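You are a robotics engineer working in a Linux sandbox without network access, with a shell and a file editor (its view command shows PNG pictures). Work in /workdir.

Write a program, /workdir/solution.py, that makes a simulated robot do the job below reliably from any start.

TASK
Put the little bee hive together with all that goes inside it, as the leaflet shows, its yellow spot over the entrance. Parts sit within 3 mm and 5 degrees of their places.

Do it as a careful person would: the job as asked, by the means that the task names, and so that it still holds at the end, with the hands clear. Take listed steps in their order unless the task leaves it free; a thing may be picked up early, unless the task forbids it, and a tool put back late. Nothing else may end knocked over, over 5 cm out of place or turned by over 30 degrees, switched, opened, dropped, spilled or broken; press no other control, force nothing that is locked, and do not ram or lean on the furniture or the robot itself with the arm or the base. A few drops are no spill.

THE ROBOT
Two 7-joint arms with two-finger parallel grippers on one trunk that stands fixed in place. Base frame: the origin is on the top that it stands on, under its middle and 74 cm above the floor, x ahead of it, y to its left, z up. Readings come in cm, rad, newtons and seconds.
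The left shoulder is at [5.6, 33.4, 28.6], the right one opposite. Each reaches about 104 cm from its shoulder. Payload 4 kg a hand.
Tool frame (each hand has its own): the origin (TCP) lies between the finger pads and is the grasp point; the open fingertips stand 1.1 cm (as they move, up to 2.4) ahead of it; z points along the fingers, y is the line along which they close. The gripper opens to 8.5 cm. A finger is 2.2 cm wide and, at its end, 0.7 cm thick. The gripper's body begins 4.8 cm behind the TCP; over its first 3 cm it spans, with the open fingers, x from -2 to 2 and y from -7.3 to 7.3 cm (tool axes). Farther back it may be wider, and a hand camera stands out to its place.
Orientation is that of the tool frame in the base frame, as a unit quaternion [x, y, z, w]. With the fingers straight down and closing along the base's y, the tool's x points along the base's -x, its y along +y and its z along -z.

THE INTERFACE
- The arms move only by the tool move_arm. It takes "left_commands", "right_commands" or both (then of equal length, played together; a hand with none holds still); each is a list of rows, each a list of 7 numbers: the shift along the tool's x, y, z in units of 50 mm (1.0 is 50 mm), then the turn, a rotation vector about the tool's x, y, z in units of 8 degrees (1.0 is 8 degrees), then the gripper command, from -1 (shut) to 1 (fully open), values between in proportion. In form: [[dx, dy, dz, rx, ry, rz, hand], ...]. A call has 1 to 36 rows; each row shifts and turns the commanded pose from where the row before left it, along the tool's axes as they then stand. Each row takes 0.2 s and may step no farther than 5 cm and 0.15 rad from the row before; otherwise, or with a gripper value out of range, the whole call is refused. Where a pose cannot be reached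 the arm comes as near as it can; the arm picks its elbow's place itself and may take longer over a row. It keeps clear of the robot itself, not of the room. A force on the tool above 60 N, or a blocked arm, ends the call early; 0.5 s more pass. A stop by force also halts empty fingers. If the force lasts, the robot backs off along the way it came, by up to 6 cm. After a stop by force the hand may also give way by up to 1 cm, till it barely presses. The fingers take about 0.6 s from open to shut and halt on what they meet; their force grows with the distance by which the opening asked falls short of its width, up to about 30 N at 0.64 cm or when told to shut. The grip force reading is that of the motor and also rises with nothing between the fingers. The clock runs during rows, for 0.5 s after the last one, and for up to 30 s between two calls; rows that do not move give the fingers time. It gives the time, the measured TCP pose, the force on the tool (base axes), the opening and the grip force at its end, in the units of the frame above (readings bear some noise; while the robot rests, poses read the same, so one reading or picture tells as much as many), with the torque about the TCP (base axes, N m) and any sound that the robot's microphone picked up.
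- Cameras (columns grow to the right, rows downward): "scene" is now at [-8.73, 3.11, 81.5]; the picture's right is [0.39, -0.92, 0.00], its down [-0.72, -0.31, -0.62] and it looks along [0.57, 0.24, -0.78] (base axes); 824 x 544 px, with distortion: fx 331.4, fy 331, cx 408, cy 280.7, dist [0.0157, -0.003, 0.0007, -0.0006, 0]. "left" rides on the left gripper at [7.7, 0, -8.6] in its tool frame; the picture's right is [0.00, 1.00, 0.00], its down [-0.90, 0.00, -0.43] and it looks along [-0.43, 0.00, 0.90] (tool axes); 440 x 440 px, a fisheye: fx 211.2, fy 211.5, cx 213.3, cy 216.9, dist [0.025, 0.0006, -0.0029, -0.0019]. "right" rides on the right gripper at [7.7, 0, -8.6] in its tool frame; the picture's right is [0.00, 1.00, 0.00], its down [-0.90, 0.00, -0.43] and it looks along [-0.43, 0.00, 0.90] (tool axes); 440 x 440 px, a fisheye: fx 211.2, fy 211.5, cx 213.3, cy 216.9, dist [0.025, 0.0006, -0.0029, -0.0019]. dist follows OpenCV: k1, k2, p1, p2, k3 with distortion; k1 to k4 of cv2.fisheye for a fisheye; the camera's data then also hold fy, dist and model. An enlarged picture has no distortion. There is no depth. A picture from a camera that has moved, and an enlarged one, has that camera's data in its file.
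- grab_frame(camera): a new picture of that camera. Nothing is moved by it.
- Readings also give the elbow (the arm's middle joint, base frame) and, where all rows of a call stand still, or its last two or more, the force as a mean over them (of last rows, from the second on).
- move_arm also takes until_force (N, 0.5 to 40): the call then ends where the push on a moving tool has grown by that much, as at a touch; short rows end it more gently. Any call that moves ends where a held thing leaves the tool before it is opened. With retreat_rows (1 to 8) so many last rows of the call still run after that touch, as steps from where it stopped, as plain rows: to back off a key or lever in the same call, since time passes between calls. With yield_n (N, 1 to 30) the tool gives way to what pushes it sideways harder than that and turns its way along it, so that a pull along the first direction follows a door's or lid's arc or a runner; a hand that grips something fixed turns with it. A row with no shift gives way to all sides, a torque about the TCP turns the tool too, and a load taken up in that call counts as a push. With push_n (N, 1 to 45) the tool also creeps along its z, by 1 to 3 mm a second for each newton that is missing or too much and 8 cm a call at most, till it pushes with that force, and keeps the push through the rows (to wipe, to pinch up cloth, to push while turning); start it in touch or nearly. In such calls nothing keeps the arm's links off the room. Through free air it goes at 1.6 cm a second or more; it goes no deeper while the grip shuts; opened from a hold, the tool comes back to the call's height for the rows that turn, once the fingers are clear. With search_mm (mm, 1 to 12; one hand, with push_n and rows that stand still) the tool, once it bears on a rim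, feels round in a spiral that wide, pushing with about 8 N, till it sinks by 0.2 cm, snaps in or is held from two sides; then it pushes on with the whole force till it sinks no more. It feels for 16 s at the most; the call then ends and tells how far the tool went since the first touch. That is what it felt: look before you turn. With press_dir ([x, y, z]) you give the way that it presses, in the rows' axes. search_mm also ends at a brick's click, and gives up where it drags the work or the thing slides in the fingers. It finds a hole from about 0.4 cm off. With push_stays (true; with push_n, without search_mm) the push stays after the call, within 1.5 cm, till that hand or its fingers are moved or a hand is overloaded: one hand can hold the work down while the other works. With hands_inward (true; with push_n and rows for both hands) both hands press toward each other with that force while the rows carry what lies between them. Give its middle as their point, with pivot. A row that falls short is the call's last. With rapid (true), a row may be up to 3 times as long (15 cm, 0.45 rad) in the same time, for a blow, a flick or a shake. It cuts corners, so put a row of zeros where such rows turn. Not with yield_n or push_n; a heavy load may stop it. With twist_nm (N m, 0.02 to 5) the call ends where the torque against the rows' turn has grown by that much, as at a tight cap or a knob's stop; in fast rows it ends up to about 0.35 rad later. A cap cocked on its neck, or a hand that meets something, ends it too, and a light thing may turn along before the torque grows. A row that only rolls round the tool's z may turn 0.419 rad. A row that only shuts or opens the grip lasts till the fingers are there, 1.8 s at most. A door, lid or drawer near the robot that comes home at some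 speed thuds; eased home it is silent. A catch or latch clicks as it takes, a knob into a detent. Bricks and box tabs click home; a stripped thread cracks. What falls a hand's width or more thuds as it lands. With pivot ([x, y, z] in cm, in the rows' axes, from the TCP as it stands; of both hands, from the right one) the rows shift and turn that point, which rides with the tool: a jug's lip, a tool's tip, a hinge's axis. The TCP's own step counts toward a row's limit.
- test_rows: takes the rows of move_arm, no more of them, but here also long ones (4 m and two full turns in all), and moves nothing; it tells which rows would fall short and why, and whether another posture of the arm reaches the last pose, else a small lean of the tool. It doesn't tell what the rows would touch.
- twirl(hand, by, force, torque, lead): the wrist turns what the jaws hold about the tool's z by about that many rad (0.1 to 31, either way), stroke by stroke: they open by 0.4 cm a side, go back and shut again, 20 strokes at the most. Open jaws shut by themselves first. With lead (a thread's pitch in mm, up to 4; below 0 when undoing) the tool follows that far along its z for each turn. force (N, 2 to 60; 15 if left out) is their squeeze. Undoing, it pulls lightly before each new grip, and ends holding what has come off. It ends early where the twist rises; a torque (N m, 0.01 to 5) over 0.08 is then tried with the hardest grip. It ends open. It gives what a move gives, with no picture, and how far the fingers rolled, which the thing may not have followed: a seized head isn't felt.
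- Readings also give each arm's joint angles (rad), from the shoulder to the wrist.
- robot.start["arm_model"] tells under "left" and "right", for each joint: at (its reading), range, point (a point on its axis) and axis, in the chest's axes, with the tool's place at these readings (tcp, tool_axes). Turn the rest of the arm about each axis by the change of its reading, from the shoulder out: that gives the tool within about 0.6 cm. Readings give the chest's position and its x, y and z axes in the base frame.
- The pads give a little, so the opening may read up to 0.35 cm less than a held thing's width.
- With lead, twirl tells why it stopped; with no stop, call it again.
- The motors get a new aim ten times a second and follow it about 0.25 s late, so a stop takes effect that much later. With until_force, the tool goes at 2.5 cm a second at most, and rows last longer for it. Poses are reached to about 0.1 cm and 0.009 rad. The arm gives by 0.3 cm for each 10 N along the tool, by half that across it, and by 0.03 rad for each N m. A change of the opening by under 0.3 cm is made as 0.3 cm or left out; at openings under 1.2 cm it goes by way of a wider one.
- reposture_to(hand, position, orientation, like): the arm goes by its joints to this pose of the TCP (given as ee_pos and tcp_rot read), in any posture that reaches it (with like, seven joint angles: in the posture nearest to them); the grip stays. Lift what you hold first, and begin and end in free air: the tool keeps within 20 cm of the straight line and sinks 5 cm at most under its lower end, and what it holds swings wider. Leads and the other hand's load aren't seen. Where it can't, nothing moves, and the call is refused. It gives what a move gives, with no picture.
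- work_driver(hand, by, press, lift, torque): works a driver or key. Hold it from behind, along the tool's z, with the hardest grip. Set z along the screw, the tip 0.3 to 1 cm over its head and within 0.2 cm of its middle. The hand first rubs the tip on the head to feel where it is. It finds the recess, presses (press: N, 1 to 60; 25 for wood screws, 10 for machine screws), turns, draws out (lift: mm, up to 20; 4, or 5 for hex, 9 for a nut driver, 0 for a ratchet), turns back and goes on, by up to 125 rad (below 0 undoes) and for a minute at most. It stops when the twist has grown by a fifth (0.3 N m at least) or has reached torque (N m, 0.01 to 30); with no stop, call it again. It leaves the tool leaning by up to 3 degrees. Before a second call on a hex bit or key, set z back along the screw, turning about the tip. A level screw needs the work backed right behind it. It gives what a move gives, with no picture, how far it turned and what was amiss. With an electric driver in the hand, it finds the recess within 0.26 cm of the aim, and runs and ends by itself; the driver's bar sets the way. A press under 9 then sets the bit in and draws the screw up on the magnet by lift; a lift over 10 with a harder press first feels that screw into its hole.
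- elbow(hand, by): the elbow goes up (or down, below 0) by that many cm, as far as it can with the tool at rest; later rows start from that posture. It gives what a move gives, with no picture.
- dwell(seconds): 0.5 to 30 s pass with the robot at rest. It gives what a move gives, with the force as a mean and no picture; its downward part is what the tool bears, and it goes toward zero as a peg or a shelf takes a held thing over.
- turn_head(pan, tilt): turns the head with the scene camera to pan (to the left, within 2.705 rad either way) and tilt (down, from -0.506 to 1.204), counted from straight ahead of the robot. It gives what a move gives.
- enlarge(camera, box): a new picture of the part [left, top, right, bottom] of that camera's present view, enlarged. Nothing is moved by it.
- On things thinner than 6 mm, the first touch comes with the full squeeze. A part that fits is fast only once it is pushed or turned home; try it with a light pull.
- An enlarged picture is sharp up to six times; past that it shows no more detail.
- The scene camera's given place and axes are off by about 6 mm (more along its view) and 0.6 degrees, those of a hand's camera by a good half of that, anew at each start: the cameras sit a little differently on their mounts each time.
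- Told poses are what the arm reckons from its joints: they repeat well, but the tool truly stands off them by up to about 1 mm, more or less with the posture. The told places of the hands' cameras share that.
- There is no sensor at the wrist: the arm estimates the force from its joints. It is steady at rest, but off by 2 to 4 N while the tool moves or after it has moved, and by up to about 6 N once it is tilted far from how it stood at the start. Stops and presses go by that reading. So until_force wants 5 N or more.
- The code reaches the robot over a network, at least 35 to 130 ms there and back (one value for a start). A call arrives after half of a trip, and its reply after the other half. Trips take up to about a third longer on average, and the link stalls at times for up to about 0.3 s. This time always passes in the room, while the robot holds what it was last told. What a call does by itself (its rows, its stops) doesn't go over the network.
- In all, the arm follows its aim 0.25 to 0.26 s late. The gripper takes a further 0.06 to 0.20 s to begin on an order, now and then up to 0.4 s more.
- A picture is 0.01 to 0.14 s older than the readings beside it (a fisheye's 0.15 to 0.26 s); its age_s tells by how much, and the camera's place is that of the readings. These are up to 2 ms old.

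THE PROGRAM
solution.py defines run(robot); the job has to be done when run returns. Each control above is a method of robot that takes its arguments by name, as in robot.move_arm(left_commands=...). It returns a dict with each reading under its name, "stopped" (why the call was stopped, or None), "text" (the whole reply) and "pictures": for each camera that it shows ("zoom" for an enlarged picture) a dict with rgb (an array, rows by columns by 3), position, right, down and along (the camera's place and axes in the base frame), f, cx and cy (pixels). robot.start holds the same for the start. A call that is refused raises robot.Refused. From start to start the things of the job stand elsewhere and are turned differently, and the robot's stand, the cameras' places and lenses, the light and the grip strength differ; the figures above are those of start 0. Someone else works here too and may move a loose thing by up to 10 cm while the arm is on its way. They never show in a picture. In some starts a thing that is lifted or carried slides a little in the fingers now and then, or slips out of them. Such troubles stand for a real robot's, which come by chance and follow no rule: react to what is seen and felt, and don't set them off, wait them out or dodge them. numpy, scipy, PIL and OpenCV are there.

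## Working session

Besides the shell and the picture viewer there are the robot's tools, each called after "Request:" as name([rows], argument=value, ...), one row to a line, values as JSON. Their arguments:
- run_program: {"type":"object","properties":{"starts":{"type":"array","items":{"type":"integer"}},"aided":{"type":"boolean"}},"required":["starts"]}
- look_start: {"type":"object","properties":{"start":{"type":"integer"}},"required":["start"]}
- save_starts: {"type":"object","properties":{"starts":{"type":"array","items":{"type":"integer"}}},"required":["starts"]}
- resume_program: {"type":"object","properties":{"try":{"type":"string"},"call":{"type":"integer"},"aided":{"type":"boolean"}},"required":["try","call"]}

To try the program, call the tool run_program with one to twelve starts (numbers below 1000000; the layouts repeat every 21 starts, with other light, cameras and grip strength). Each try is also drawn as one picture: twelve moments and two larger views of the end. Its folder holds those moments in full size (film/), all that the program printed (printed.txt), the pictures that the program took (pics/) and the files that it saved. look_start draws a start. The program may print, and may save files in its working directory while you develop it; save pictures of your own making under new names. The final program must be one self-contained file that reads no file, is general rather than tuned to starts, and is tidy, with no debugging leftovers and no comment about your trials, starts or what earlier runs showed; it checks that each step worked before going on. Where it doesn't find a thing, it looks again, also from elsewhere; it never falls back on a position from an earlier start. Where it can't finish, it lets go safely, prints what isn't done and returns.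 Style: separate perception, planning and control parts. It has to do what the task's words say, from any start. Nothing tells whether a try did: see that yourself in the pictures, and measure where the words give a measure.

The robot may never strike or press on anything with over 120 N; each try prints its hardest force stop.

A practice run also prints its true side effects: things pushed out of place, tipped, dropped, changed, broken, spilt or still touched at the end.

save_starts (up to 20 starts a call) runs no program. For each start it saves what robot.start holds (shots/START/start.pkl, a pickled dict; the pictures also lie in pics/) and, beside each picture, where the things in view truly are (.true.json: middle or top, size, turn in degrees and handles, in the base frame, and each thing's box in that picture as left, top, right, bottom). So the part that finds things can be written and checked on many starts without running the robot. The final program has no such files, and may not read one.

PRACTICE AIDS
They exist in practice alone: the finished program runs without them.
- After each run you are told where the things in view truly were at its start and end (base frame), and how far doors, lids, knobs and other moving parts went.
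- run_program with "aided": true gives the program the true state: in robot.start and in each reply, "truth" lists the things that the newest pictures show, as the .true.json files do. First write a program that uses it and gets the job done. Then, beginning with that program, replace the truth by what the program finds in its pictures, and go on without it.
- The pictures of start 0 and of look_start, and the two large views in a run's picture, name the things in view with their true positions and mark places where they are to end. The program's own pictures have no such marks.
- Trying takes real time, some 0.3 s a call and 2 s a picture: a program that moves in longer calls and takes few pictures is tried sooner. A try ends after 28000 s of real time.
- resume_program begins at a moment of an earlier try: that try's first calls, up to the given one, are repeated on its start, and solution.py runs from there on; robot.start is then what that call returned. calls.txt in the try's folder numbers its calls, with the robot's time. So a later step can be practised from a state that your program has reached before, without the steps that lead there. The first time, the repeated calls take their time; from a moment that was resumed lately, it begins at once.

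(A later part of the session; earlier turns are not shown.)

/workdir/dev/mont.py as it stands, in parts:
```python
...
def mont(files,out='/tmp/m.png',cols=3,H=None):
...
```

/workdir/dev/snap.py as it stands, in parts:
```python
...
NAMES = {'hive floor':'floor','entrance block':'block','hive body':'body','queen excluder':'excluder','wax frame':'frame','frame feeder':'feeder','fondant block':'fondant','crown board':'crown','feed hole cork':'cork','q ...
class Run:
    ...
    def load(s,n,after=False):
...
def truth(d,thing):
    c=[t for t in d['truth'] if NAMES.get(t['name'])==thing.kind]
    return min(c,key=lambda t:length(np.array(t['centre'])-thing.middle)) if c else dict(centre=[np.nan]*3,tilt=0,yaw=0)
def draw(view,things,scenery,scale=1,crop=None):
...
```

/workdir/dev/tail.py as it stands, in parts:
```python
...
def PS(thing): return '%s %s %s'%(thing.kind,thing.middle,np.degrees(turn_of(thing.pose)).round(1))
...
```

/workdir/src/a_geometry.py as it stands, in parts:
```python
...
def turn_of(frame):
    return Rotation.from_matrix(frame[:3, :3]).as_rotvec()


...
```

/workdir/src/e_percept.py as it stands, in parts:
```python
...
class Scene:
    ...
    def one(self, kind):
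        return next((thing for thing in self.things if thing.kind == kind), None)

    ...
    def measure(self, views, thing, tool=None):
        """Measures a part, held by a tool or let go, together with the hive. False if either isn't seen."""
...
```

```bash
cd /workdir && awk '/===== roof/{f=1} f' runs/014_start5/log.txt | cut -c1-200 | head -48; echo ...; tail -22 runs/014_start5/log.txt | cut -c1-200; for s in 4 5 6 7; do echo $s; grep "inspect" runs/014_start$s/log.txt | cut -c17-; done
```

```text
 582.8 ===== roof
 582.8  plan left [-0. -0. 90.] [-0. -0. 90.] w 1.76 open 3.76
 582.8  > pick
 591.7   #88 refresh cpu 0.1 [0.84 9.   0.82 0.78 0.92 0.86 9.   9.   9.   9.   9.   9.   0.93 9.   0.9  0.88]
 591.7   #89 confirm True roof [50.   42.02  4.5 ] [-0.  -0.   0.2] moved [ 0.09  0.   -0.  ] ev 0.87 [0.89, 0.86]  true [50.0, 42.0, 4.5] y90.0 t0 err [-0.    0.02  0.  ] cpu 0.7
 596.9    feel True [ 0.   -0.05  0.03] F [-1.4  0.5 -0.3]
 596.9   #90 confirm True roof [49.99 42.03  4.5 ] [ 0.  -0.   0.2] moved [-0.01  0.   -0.  ] ev 0.81 [0.88, 0.78]  true [50.0, 42.0, 4.5] y90.0 t0 err [-0.01  0.03 -0.  ] cpu 0.7
 599.0  grasped 1.8 44.6 F [-4.6  0.8  0.4]
 599.0  > carry
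 600.3    feel True [0.   0.01 0.01] F [-3.2  2.1 -5.5]
 606.4   #91 measure True roof [52.14 13.   23.36] [-0.1 -0.2  0. ] moved [ 0.05 -0.04  0.03] ev 0.87 [0.87, 0.85, 0.88] hive 0.86 true [52.1, 13.0, 23.3] y90.0 t0 err [ 0.04 -0.    0.06] cpu 2.1
 606.4    held miss [-0.02 -0.08  7.06] tilt 0.2 turn 0.2 true [ 0.   -0.1   6.95]
 610.6    feel True [-0.04 -0.   -0.01] F [-1.6  2.1 -1.5]
 610.6   #92 measure True roof [52.14 13.11 21.58] [ 0.3 -0.1  0. ] moved [ 0.01  0.01 -0.01] ev 0.85 [0.84, 0.8, 0.88] hive 0.86 true [52.1, 13.1, 21.6] y90.0 t0 err [ 0.04  0.01 -0.02] cpu 2.1
 610.6    held miss [-0.01  0.03  5.28] tilt 0.4 turn 0.3 true [ 0.   -0.    5.25]
 616.0    settle [ 0.02 -0.09  0.03] 0.009
 616.0  align True
 618.4    feel True [ 0.02  0.04 -0.06] F [-1.4  2.6 -1.3]
 620.9    feel True [-0.08  0.02  0.01] F [-0.3  2.6 -0.4]
 622.7    feel True [0.01 0.03 0.1 ] F [-1.2  0.4  1.8]
 622.7   #93 measure True roof [52.15 13.14 16.29] [ 0.1 -0.   0. ] moved [-0.02  0.02 -0.01] ev 0.86 [0.85, 0.81, 0.9] hive 0.86 true [52.1, 13.1, 16.3] y90.0 t0 err [ 0.05  0.04 -0.01] cpu 2.0
 622.7    held miss [ 0.33  0.08 -0.01] tilt 0.1 turn 1.9 true [ 0.   -0.   -0.05]
 622.7 !! lower failed roof [ 0.33  0.08 -0.01] tilt 0.1 turn 1.9
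 628.6    feel True [-0.04 -0.01  0.01] F [-0.3  0.8 -1.6]
 628.6   #94 measure True roof [51.82 13.03 21.58] [-0.2 -0.3  1.9] moved [ 0.02 -0.01 -0.03] ev 0.85 [0.85, 0.82, 0.87] hive 0.85 true [51.8, 13.0, 21.6] y92.0 t0 err [ 0.02  0.03 -0.02] cpu 2.0
 628.6    held miss [-0.32 -0.05  5.28] tilt 0.3 turn 2.1 true [-0.3  -0.1   5.25]
 632.1    feel True [ 0.03 -0.02 -0.02] F [-1.5  2.3 -3.2]
 632.1   #95 measure True roof [52.14 13.06 21.61] [ 0.3  0.2 -0.2] moved [-0.02 -0.01  0.03] ev 0.85 [0.85, 0.81, 0.87] hive 0.85 true [52.1, 13.1, 21.6] y90.0 t0 err [ 0.04 -0.04  0.01] cpu 1.9
 632.1    held miss [-0.   -0.02  5.31] tilt 0.4 turn 0.1 true [ 0.   -0.    5.25]
 632.1    settle [ 0.02 -0.04  0.01] 0.007
 632.1  align True
 636.6    feel True [0.05 0.03 0.04] F [-0.3  1.7 -1.8]
 639.2    feel True [-0.05 -0.03  0.01] F [-0.7  1.  -1.3]
 640.9    feel True [0.04 0.04 0.11] F [-1.3  0.6  1.8]
 640.9   #96 measure True roof [52.2  13.16 16.28] [ 0.1 -0.  -0.4] moved [ 0.02  0.03 -0.03] ev 0.86 [0.88, 0.8, 0.9] hive 0.86 true [52.2, 13.2, 16.3] y89.0 t0 err [-0.   -0.04 -0.02] cpu 2.3
 640.9    held miss [ 0.37  0.09 -0.02] tilt 0.1 turn 2.4 true [ 0.1   0.1  -0.05]
 640.9 !! lower failed roof [ 0.37  0.09 -0.02] tilt 0.1 turn 2.4
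 647.3    feel True [ 0.05 -0.    0.03] F [ 0.3  1.2 -2.2]
 647.3   #97 measure True roof [51.93 13.04 21.64] [0.2 0.1 2.1] moved [-0.01 -0.03  0.01] ev 0.85 [0.85, 0.81, 0.87] hive 0.84 true [51.9, 13.0, 21.6] y92.0 t0 err [0.03 0.04 0.04] cpu 2.0
 647.3    held miss [-0.22 -0.04  5.34] tilt 0.3 turn 2.3 true [-0.2  -0.1   5.25]
 651.0    feel True [ 0.03 -0.02  0.01] F [-2.2 -1.3 -2. ]
 651.0   #98 measure True roof [52.23 13.05 21.61] [-0.2  0.  -0.1] moved [-0.01  0.    0.  ] ev 0.84 [0.84, 0.8, 0.87] hive 0.86 true [52.2, 13.1, 21.6] y90.0 t0 err [ 0.03 -0.05  0.01] cpu 2.1
 651.0    held miss [ 0.09 -0.05  5.31] tilt 0.2 turn 0.2 true [ 0.1  -0.    5.25]
 654.5    settle [-0.02  0.02 -0.1 ] 0.004
 654.5  align True
 656.7    feel True [-0.04  0.02  0.09] F [-1.9  1.4 -1.7]
 659.2    feel True [-0.02  0.    0.01] F [-0.4  0.6 -0.5]
 661.0    feel True [-0.    0.06  0.08] F [-0.5  2.2  1.9]
...
1288.7    feel True [-0.02 -0.08  0.01] F [-3.6  1.1 -0.1]
1290.5    feel True [-0.01 -0.03  0.1 ] F [-1.3  2.1  1.1]
1290.5   #178 measure True roof [52.08 13.15 16.29] [-0.  -0.  -0.2] moved [ 0.01  0.04 -0.01] ev 0.87 [0.88, 0.81, 0.9] hive 0.86 true [52.0, 13.1, 16.3] y89.0 t0 err [ 0.08  0.05 -0.01] cpu 1.9
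1290.5    held miss [ 0.26  0.04 -0.01] tilt 0.0 turn 2.1 true [-0.1  -0.   -0.05]
1290.5 !! lower failed roof [ 0.26  0.04 -0.01] tilt 0.0 turn 2.1
1296.2    feel True [-0.02 -0.03  0.06] F [-0.5  1.6 -2.8]
1296.2   #179 measure True roof [51.79 13.15 21.68] [0.2 0.1 1.9] moved [ 0.01 -0.01  0.02] ev 0.86 [0.89, 0.82, 0.88] hive 0.90 true [51.7, 13.1, 21.7] y92.0 t0 err [ 0.09  0.05 -0.02] cpu 1.9
1296.2    held miss [-0.34 -0.01  5.38] tilt 0.3 turn 2.2 true [-0.4  -0.    5.35]
1299.6    feel True [-0.02  0.08 -0.07] F [-2.   1.3 -2.1]
1299.6   #180 measure True roof [52.11 13.25 21.57] [-0.1 -0.  -0.4] moved [-0.01 -0.05  0.03] ev 0.86 [0.88, 0.81, 0.89] hive 0.91 true [52.1, 13.3, 21.5] y89.0 t0 err [ 0.01 -0.05  0.07] cpu 1.9
1299.6    held miss [-0.04  0.1   5.27] tilt 0.1 turn 0.0 true [0.   0.2  5.15]
1304.8    settle [0.   0.02 0.03] 0.003
1304.8  align True
1307.0    feel True [ 0.02 -0.04  0.01] F [-0.6  1.7 -1.1]
1309.5    feel True [ 0.01 -0.05  0.04] F [-1.  -1.5  0.8]
1311.3    feel True [-0.01 -0.01  0.13] F [-2.1 -0.3  2.1]
1311.3   #181 measure True roof [52.14 13.26 16.29] [ 0.1 -0.  -0.6] moved [ 0.    0.04 -0.03] ev 0.87 [0.89, 0.82, 0.9] hive 0.78 true [52.1, 13.2, 16.3] y89.0 t0 err [ 0.04  0.06 -0.01] cpu 1.9
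1311.3    held miss [ 0.18  0.16 -0.01] tilt 0.2 turn 1.3 true [ 0.    0.1  -0.05]
1311.3  lower True
1311.3  > let_go
1316.4   #182 measure True roof [52.14 13.25 16.25] [ 0.1  0.  -0.6] moved [ 0.17  0.15 -0.05] ev 0.86 [0.83, 0.85, 0.88] hive 0.77 true [52.1, 13.2, 16.3] y89.0 t0 err [ 0.04  0.05 -0.05] cpu 2.0
1316.4  inspect [ 0.18  0.16 -0.05] tilt 0.2 turn 1.2 true [ 0.    0.1  -0.05]
4
[ 0.02 -0.   -0.02] tilt 1.3 turn 0.3 true [-0.05 -0.05 -0.03]
[-0.03  0.03  0.  ] tilt 0.0 turn 0.2 true [-0.06 -0.   -0.04]
[ 0.05  0.02 -0.02] tilt 0.4 turn 0.1 true [ 0.02 -0.    0.05]
[ 0.08  0.01 -0.02] tilt 0.1 turn 0.1 true [0.11 0.   0.05]
[ 0.03  0.01 -0.01] tilt 0.1 turn 0.2 true [ 0.   -0.1   0.05]
[-0.07  0.02 -0.01] tilt 0.1 turn 0.2 true [-0.11 -0.    0.05]
[-0.02  0.03 -0.03] tilt 0.1 turn 0.5 true [-0.01 -0.    0.05]
[ 0.02 -0.01 -0.01] tilt 0.1 turn 0.0 true [ 0.01 -0.1   0.05]
[-0.24 -0.01  0.05] tilt 1.1 turn 1.1 true [0.2 0.  0. ]
[0.04 0.01 0.01] tilt 0.1 turn 0.1 true [ 0.11 -0.    0.05]
[ 0.01 -0.02 -0.03] tilt 0.5 turn 0.0 true [-0. -0.  0.]
[0.07 0.03 0.  ] tilt 0.1 turn 0.0 true [ 0.1   0.05 -0.05]
[ 0.   -0.02 -0.02] tilt 0.2 turn 0.1 true [ 0.   -0.   -0.05]
5
[-0.03  0.08  0.01] tilt 1.9 turn 0.4 true [ 0.03 -0.07 -0.03]
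[ 0.04 -0.01 -0.03] tilt 0.0 turn 0.2 true [-0.06  0.   -0.04]
[-0.06  0.13 -0.02] tilt 1.0 turn 0.1 true [-0.01  0.1   0.05]
[-0.01  0.02 -0.01] tilt 0.0 turn 0.1 true [ 0.   -0.    0.05]
[ 0.03 -0.02 -0.01] tilt 0.1 turn 0.2 true [ 0.01 -0.    0.05]
[-0.02  0.02 -0.  ] tilt 0.0 turn 0.2 true [ 0.02 -0.    0.05]
[-0.04  0.06 -0.03] tilt 0.3 turn 0.2 true [ 0.03 -0.    0.05]
[ 0.01  0.08 -0.  ] tilt 0.1 turn 0.4 true [0.08 0.   0.05]
[-0.07  0.05  0.12] tilt 2.6 turn 0.0 true [-0.1  0.1  0. ]
[ 0.02  0.07 -0.02] tilt 0.2 turn 0.2 true [0.11 0.1  0.05]
[ 0.02 -0.01 -0.02] tilt 0.3 turn 0.0 true [-0.02 -0.    0.  ]
[ 0.07 -0.03  0.01] tilt 0.2 turn 0.0 true [ 0.11 -0.05 -0.05]
[ 0.18  0.16 -0.05] tilt 0.2 turn 1.2 true [ 0.    0.1  -0.05]
6
[-0.01  0.02  0.02] tilt 1.7 turn 0.1 true [-0.05 -0.05 -0.03]
[-0.01 -0.02  0.02] tilt 0.1 turn 0.4 true [-0.06 -0.   -0.04]
[-0.    0.03 -0.04] tilt 0.3 turn 0.2 true [-0.02  0.    0.05]
[ 0.07 -0.   -0.01] tilt 0.2 turn 0.2 true [-0.01 -0.    0.05]
[-0.02  0.04 -0.  ] tilt 0.1 turn 0.2 true [0.02 0.1  0.05]
[-0.04 -0.01 -0.  ] tilt 0.0 turn 0.4 true [ 0.04 -0.    0.05]
[ 0.02 -0.01 -0.03] tilt 0.2 turn 0.1 true [ 0.06 -0.    0.05]
[0.03 0.01 0.01] tilt 0.1 turn 0.0 true [-0.05 -0.    0.05]
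[-0.13  0.05  0.05] tilt 1.0 turn 0.4 true [ 0.2 -0.1  0. ]
[-0.01  0.01 -0.01] tilt 0.1 turn 0.0 true [ 0.   -0.01  0.05]
[ 0.06  0.   -0.01] tilt 0.6 turn 0.0 true [ 0.06 -0.    0.  ]
[ 0.07 -0.01 -0.01] tilt 0.8 turn 0.0 true [ 0.12  0.05 -0.05]
[-0.01 -0.   -0.04] tilt 0.1 turn 0.1 true [-0.   -0.   -0.05]
7
[-0.05  0.03 -0.01] tilt 2.1 turn 0.4 true [-0.04 -0.04 -0.03]
[ 0.04 -0.01 -0.02] tilt 0.1 turn 0.1 true [-0.06 -0.   -0.04]
[-0.01 -0.02 -0.04] tilt 0.3 turn 0.1 true [-0.   -0.1   0.05]
[-0.07 -0.02 -0.02] tilt 0.2 turn 0.0 true [ 0.   -0.1   0.05]
[-0.02  0.01 -0.01] tilt 0.1 turn 0.1 true [0.11 0.   0.05]
[ 0.06  0.02 -0.  ] tilt 0.1 turn 0.3 true [ 0.02 -0.1   0.05]
[-0.04 -0.05 -0.03] tilt 0.1 turn 0.2 true [ 0.02 -0.1   0.05]
[-0.01 -0.04 -0.01] tilt 0.2 turn 0.2 true [0.09 0.   0.05]
[-0.14  0.01  0.03] tilt 1.8 turn 0.7 true [ 0.1 -0.1  0. ]
[ 0.    0.04 -0.03] tilt 0.1 turn 0.3 true [0.   0.   0.05]
[ 0.02 -0.03 -0.04] tilt 0.6 turn 0.0 true [ 0.01  0.   -0.  ]
[-0.03  0.   -0.02] tilt 0.5 turn 0.0 true [-0.11  0.05 -0.05]
[-0.09 -0.07 -0.08] tilt 0.2 turn 0.3 true [-0.    0.1  -0.05]
```

```bash
cd /workdir && cat > /tmp/s.py <<'E'
exec(open('/workdir/dev/snap.py').read().split("if __name__")[0])
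R=Run('014_start5');ims=[]
sc,V,t,d=R.load(93);b=sc.one('body');print(PS:=b.middle,np.degrees(turn_of(b.pose)))
r=sc.measure(V,t,*d['args']);print(b.middle,np.degrees(turn_of(b.pose)),truth(d,b),[ (v.wobble[:3,3],np.degrees(turn_of(v.wobble))) for v in V])
for v in V: ims.append(draw(v,[t]+sc.hive,sc.things,2))
sc,V,t,d=R.load(93)
for v in V: ims.append(draw(v,[t]+sc.hive,sc.things,2))
mont([ims[1],ims[2],ims[4],ims[5]],'/tmp/m.png',2,600)
E
python3 /tmp/s.py; cat dev/mont.py
```

```text
[52.14 13.    8.5 ] [-0.02 -0.04 -0.44]
[51.81 12.98  8.5 ] [-0.02 -0.04  1.78] {'name': 'hive body', 'centre': [52.0, 13.0, 8.5], 'size': [19.0, 12.8, 10.0], 'yaw': 90.0, 'tilt': 0, 'foot_top_z': [3.5, 13.5]} [(array([ 0.02,  0.03, -0.01]), array([-0.04,  0.04,  0.01])), (array([0.  , 0.03, 0.01]), array([-0.11, -0.01,  0.07])), (array([-0.02, -0.01,  0.02]), array([ 0.01, -0.03, -0.01]))]
import sys,cv2,numpy as np
def mont(files,out='/tmp/m.png',cols=3,H=None):
    ims=[cv2.imread(f) if isinstance(f,str) else f for f in files]
    if H: ims=[cv2.resize(i,(int(i.shape[1]*H/i.shape[0]),H),interpolation=cv2.INTER_CUBIC if H>i.shape[0] else cv2.INTER_AREA) for i in ims]
    h=max(i.shape[0] for i in ims);w=max(i.shape[1] for i in ims)
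    rows=(len(ims)+cols-1)//cols
    o=np.zeros((rows*h,cols*w,3),np.uint8)
    for k,i in enumerate(ims):
        o[k//cols*h:k//cols*h+i.shape[0],k%cols*w:k%cols*w+i.shape[1]]=i
    cv2.imwrite(out,o)
if __name__=='__main__':
    mont(sys.argv[4:],sys.argv[1],int(sys.argv[2]),int(sys.argv[3]))
```

View /tmp/m.png

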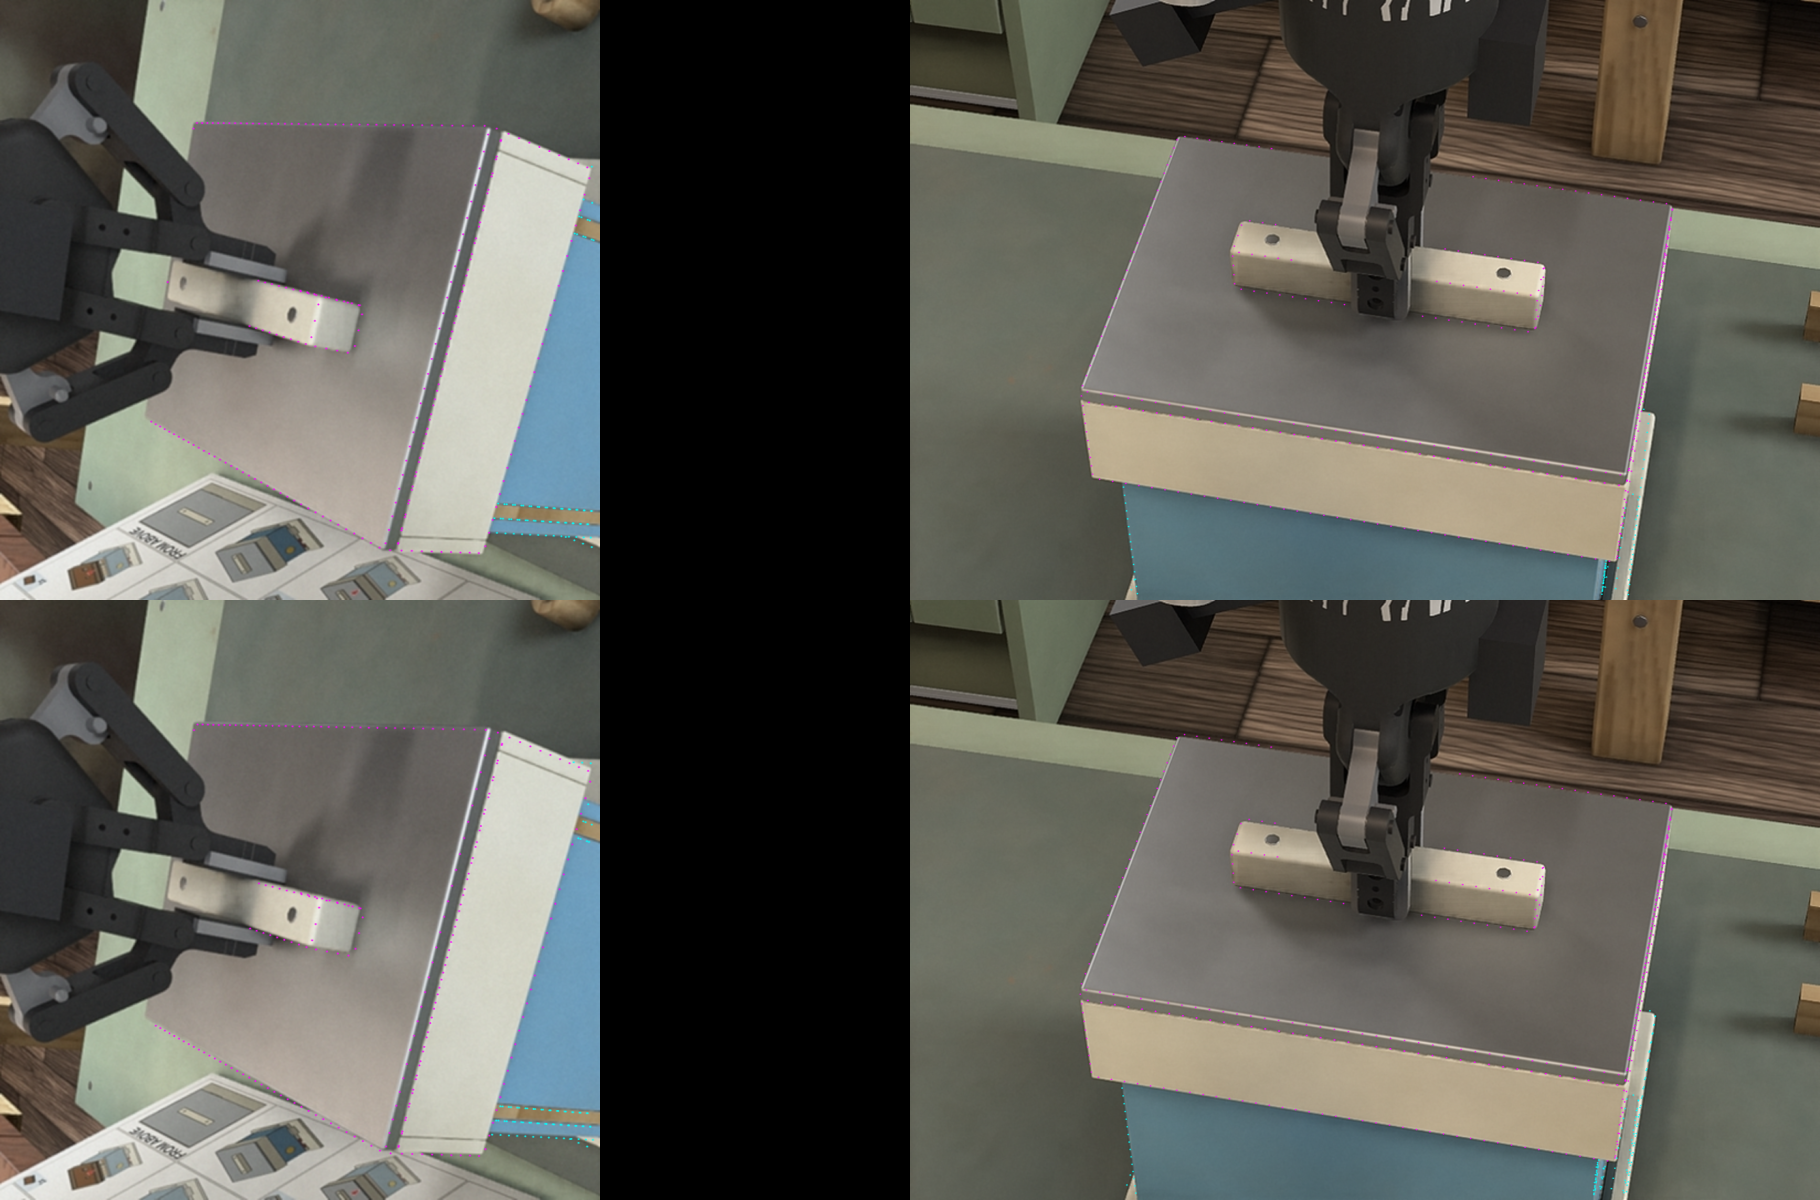

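```bash
cd /workdir && cat > /tmp/s.py <<'E'
exec(open('/workdir/dev/snap.py').read().split("if __name__")[0])
for name in ('013_start2','013_start3','014_start4','014_start5','014_start6','014_start7'):
    R=Run(name);print(name,[l[:60] for l in os.popen("awk '/===== fondant/{f=1} /===== crown/{f=0} f' %s/log.txt | grep 'plan \|grasped'"%R.dir)])
    L=[d for d in R.snaps if d['name']=='measure' and d['things'][d['thing']][0]=='fondant']
    for d in L[-2:]:
        g=lambda n:[t for t in d['truth'] if NAMES.get(t['name'])==n][0]
        p=d['after'][d['thing']][1]
        print('  ',{k:g('fondant')[k] for k in('centre','size','yaw','tilt','foot_top_z')},g('feeder')['centre'],g('feeder')['tilt'],g('body')['centre'],np.degrees(turn_of(p)))
E
python3 /tmp/s.py 2>&1 | grep -v Warn
```

```text
  R=Run(name);print(name,[l[:60] for l in os.popen("awk '/===== fondant/{f=1} /===== crown/{f=0} f' %s/log.txt | grep 'plan \|grasped'"%R.dir)])
013_start2 [' 399.5  plan left [ 0. -8.  0.] [ 0. -8.  1.] w 3.2 open 5.2', ' 415.7  grasped 3.04 8.3 F [1.  2.7 0.5]\n']
   {'centre': [51.9, 24.1, 12.5], 'size': [3.2, 8.9, 6.8], 'yaw': 90.0, 'tilt': 2, 'foot_top_z': [9.1, 16.0]} [51.9, 24.0, 10.7] 0 [51.9, 18.0, 8.5] [-0.04  0.04  0.57]
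   {'centre': [52.0, 23.8, 10.7], 'size': [3.2, 8.9, 6.8], 'yaw': 90.0, 'tilt': 0, 'foot_top_z': [7.3, 14.1]} [52.0, 23.9, 10.7] 0 [51.9, 18.0, 8.5] [ 0.55 -0.43 -0.03]
013_start3 [' 398.3  plan left [ 0. -8.  0.] [ 0. -8.  0.] w 3.2 open 5.2', ' 414.3  grasped 3.05 8.5 F [0.4 2.4 1.9]\n']
   {'centre': [52.0, 24.1, 13.0], 'size': [3.2, 8.9, 6.8], 'yaw': 89.0, 'tilt': 2, 'foot_top_z': [9.6, 16.5]} [52.0, 24.0, 10.7] 0 [52.0, 18.0, 8.5] [-0.64  0.84  0.45]
   {'centre': [52.3, 24.0, 10.7], 'size': [3.2, 8.9, 6.8], 'yaw': 90.0, 'tilt': 0, 'foot_top_z': [7.3, 14.1]} [52.0, 24.0, 10.7] 0 [52.0, 18.0, 8.5] [1.29 0.12 0.53]
014_start4 [' 531.4  plan left [ 0. -8.  0.] [ 0. -8.  0.] w 3.2 open 5.2', ' 546.8  grasped 3.09 6.8 F [-0.4  1.8  3. ]\n']
   {'centre': [51.8, 24.1, 13.0], 'size': [3.2, 8.9, 6.8], 'yaw': 90.0, 'tilt': 1, 'foot_top_z': [9.6, 16.5]} [51.9, 24.0, 10.7] 0 [51.9, 18.1, 8.5] [  -1.38   -1.21 -179.1 ]
   {'centre': [52.1, 24.0, 10.7], 'size': [3.2, 8.9, 6.8], 'yaw': 89.0, 'tilt': 0, 'foot_top_z': [7.3, 14.1]} [51.9, 24.0, 10.7] 0 [51.9, 18.1, 8.5] [ -0.01  -1.73 179.02]
014_start5 [' 404.0  plan right [ -0. -15.  -0.] [  0. -15.   0.] w 3.2 o', ' 425.1  grasped 3.04 10.9 F [-1.  -0.2  0.6]\n']
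   {'centre': [52.0, 19.1, 13.0], 'size': [3.2, 8.9, 6.8], 'yaw': 90.0, 'tilt': 2, 'foot_top_z': [9.5, 16.5]} [52.1, 19.0, 10.7] 0 [52.0, 13.0, 8.5] [-0.2   0.17  0.21]
   {'centre': [52.0, 19.1, 10.7], 'size': [3.2, 8.9, 6.8], 'yaw': 89.0, 'tilt': 0, 'foot_top_z': [7.3, 14.1]} [52.1, 19.0, 10.7] 0 [52.0, 13.0, 8.5] [-2.63 -0.12  0.22]
014_start6 [' 418.6  plan left [ 0. -8. -0.] [-0. -8. -1.] w 3.2 open 5.2', ' 435.1  grasped 3.05 10.0 F [ 1.2 -0.4  0.7]\n']
   {'centre': [52.1, 24.0, 13.1], 'size': [3.2, 8.9, 6.8], 'yaw': 89.0, 'tilt': 2, 'foot_top_z': [9.6, 16.5]} [52.0, 24.0, 10.7] 0 [52.0, 18.0, 8.5] [  1.18   1.36 179.6 ]
   {'centre': [52.2, 23.9, 10.7], 'size': [3.2, 8.9, 6.8], 'yaw': 89.0, 'tilt': 0, 'foot_top_z': [7.3, 14.1]} [52.0, 24.0, 10.7] 0 [52.0, 18.0, 8.5] [  0.47  -1.44 179.07]
014_start7 [' 399.6  plan left [ 0. -8.  0.] [ 0. -8.  0.] w 3.2 open 5.2', ' 415.0  grasped 3.04 8.8 F [0.5 0.6 1.9]\n']
   {'centre': [52.1, 24.0, 13.1], 'size': [3.2, 8.9, 6.8], 'yaw': 90.0, 'tilt': 2, 'foot_top_z': [9.6, 16.6]} [52.1, 24.0, 10.7] 0 [52.0, 18.0, 8.5] [  -1.67   -0.99 -179.56]
   {'centre': [52.2, 23.9, 10.7], 'size': [3.2, 8.9, 6.8], 'yaw': 92.0, 'tilt': 0, 'foot_top_z': [7.3, 14.1]} [52.1, 24.0, 10.7] 0 [52.0, 18.0, 8.5] [   1.58    2.38 -179.23]
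```

```bash
cd /workdir && for r in 013_start3 014_start4 014_start6 014_start7; do awk '/===== fondant/{f=1} /===== crown/{f=0} f' runs/$r/log.txt | grep "measure" | cut -c8-190; done; cat > /tmp/s.py <<'E'
exec(open('/workdir/dev/snap.py').read().split("if __name__")[0])
R=Run('014_start6');ims=[]
N=[n for n,d in enumerate(R.snaps) if d['name']=='measure' and d['things'][d['thing']][0]=='fondant']
for n in N[0],N[2]:
    sc,V,t,d=R.load(n);sc.measure(V,t,*d['args'])
    for v in V: ims.append(draw(v,[t],sc.things,2,1.1))
mont(ims,'/tmp/m.png',3,500)
E
python3 /tmp/s.py
```

```text
  #62 measure True fondant [52.   23.89 20.35] [ 2.  -0.3  1.1] moved [ 0.04 -0.07  0.1 ] ev 0.78 [0.74, 0.76, 0.83] hive 0.86 true [52.0, 24.0, 20.2] y90.0 t1 err [ 0.   -0.11  0.15]
  #63 measure True fondant [52.09 24.06 18.58] [ 0.4 -0.   0.7] moved [ 0.   -0.01 -0.02] ev 0.76 [0.67, 0.74, 0.86] hive 0.85 true [52.1, 24.1, 18.5] y90.0 t1 err [-0.01 -0.04  0.08]
  #64 measure True fondant [51.98 23.98 12.97] [-0.6  0.8  0.5] moved [-0.06  0.01 -0.13] ev 0.84 [0.85, 0.88, 0.84] hive 0.86 true [52.0, 24.1, 13.0] y89.0 t2 err [-0.02 -0.12 -0.03]
  #65 measure True fondant [52.3  24.02 10.71] [1.3 0.1 0.5] moved [0.27 0.05 0.05] ev 0.80 [0.66, 0.97, 0.93] hive 0.83 true [52.3, 24.0, 10.7] y90.0 t0 err [0.   0.02 0.01] cpu 2.2
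  #73 measure True fondant [51.77 23.83 20.4 ] [   0.2    2.3 -179.6] moved [-0.08 -0.07  0.02] ev 0.83 [0.77, 0.84, 0.86] hive 0.87 true [51.8, 23.9, 20.3] y90.0 t0 err [-0.03 -0.07 
  #74 measure True fondant [51.79 23.97 18.6 ] [   0.2    0.9 -179.6] moved [ 0.02 -0.02 -0.02] ev 0.76 [0.7, 0.73, 0.84] hive 0.87 true [51.8, 24.1, 18.6] y90.0 t1 err [-0.01 -0.13  
  #75 measure True fondant [51.74 24.01 12.97] [  -1.4   -1.2 -179.1] moved [-0.05 -0.01 -0.11] ev 0.83 [0.79, 0.91, 0.85] hive 0.87 true [51.8, 24.1, 13.0] y90.0 t1 err [-0.06 -0.09 
  #76 measure True fondant [52.08 23.96 10.7 ] [ -0.   -1.7 179. ] moved [0.22 0.02 0.05] ev 0.73 [0.53, 0.96, 0.88] hive 0.86 true [52.1, 24.0, 10.7] y89.0 t0 err [-0.02 -0.04 -0.  ]
  #63 measure True fondant [51.97 24.02 20.37] [ -0.1  -3.4 179.7] moved [0.   0.01 0.06] ev 0.75 [0.67, 0.73, 0.82] hive 0.87 true [52.0, 24.0, 20.3] y89.0 t0 err [-0.03  0.02  0.07]
  #64 measure True fondant [52.09 24.03 18.57] [ -0.3  -0.3 179.4] moved [-0.   -0.01 -0.02] ev 0.75 [0.73, 0.68, 0.84] hive 0.88 true [52.1, 24.0, 18.5] y89.0 t2 err [-0.01  0.03  0.
  #65 measure True fondant [52.07 23.96 12.98] [  1.2   1.4 179.6] moved [-0.05  0.   -0.1 ] ev 0.65 [0.66, 0.61, 0.72] hive 0.88 true [52.1, 24.0, 13.1] y89.0 t2 err [-0.03 -0.04 -0.
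  #66 measure True fondant [52.18 23.96 10.69] [  0.5  -1.4 179.1] moved [ 0.13 -0.04  0.05] ev 0.83 [0.77, 0.92, 0.89] hive 0.87 true [52.2, 23.9, 10.7] y89.0 t0 err [-0.02  0.06 -0.
  #62 measure True fondant [52.16 23.78 20.4 ] [   0.8    2.7 -179.6] moved [ 0.01 -0.09  0.1 ] ev 0.76 [0.74, 0.73, 0.81] hive 0.86 true [52.2, 23.9, 20.3] y90.0 t1 err [-0.04 -0.12 
  #63 measure True fondant [52.03 23.83 18.58] [  0.6  -1.3 179.8] moved [0.03 0.02 0.01] ev 0.76 [0.7, 0.71, 0.87] hive 0.86 true [52.0, 24.0, 18.5] y90.0 t1 err [ 0.03 -0.17  0.08] 
  #64 measure True fondant [52.07 23.83 13.06] [  -1.7   -1.  -179.6] moved [-0.08 -0.02 -0.15] ev 0.78 [0.78, 0.85, 0.78] hive 0.86 true [52.1, 24.0, 13.1] y90.0 t2 err [-0.03 -0.17 
  #65 measure True fondant [52.18 23.83 10.68] [   1.6    2.4 -179.2] moved [0.11 0.   0.03] ev 0.74 [0.62, 0.9, 0.8] hive 0.84 true [52.2, 23.9, 10.7] y92.0 t0 err [-0.02 -0.07 -0.02
```

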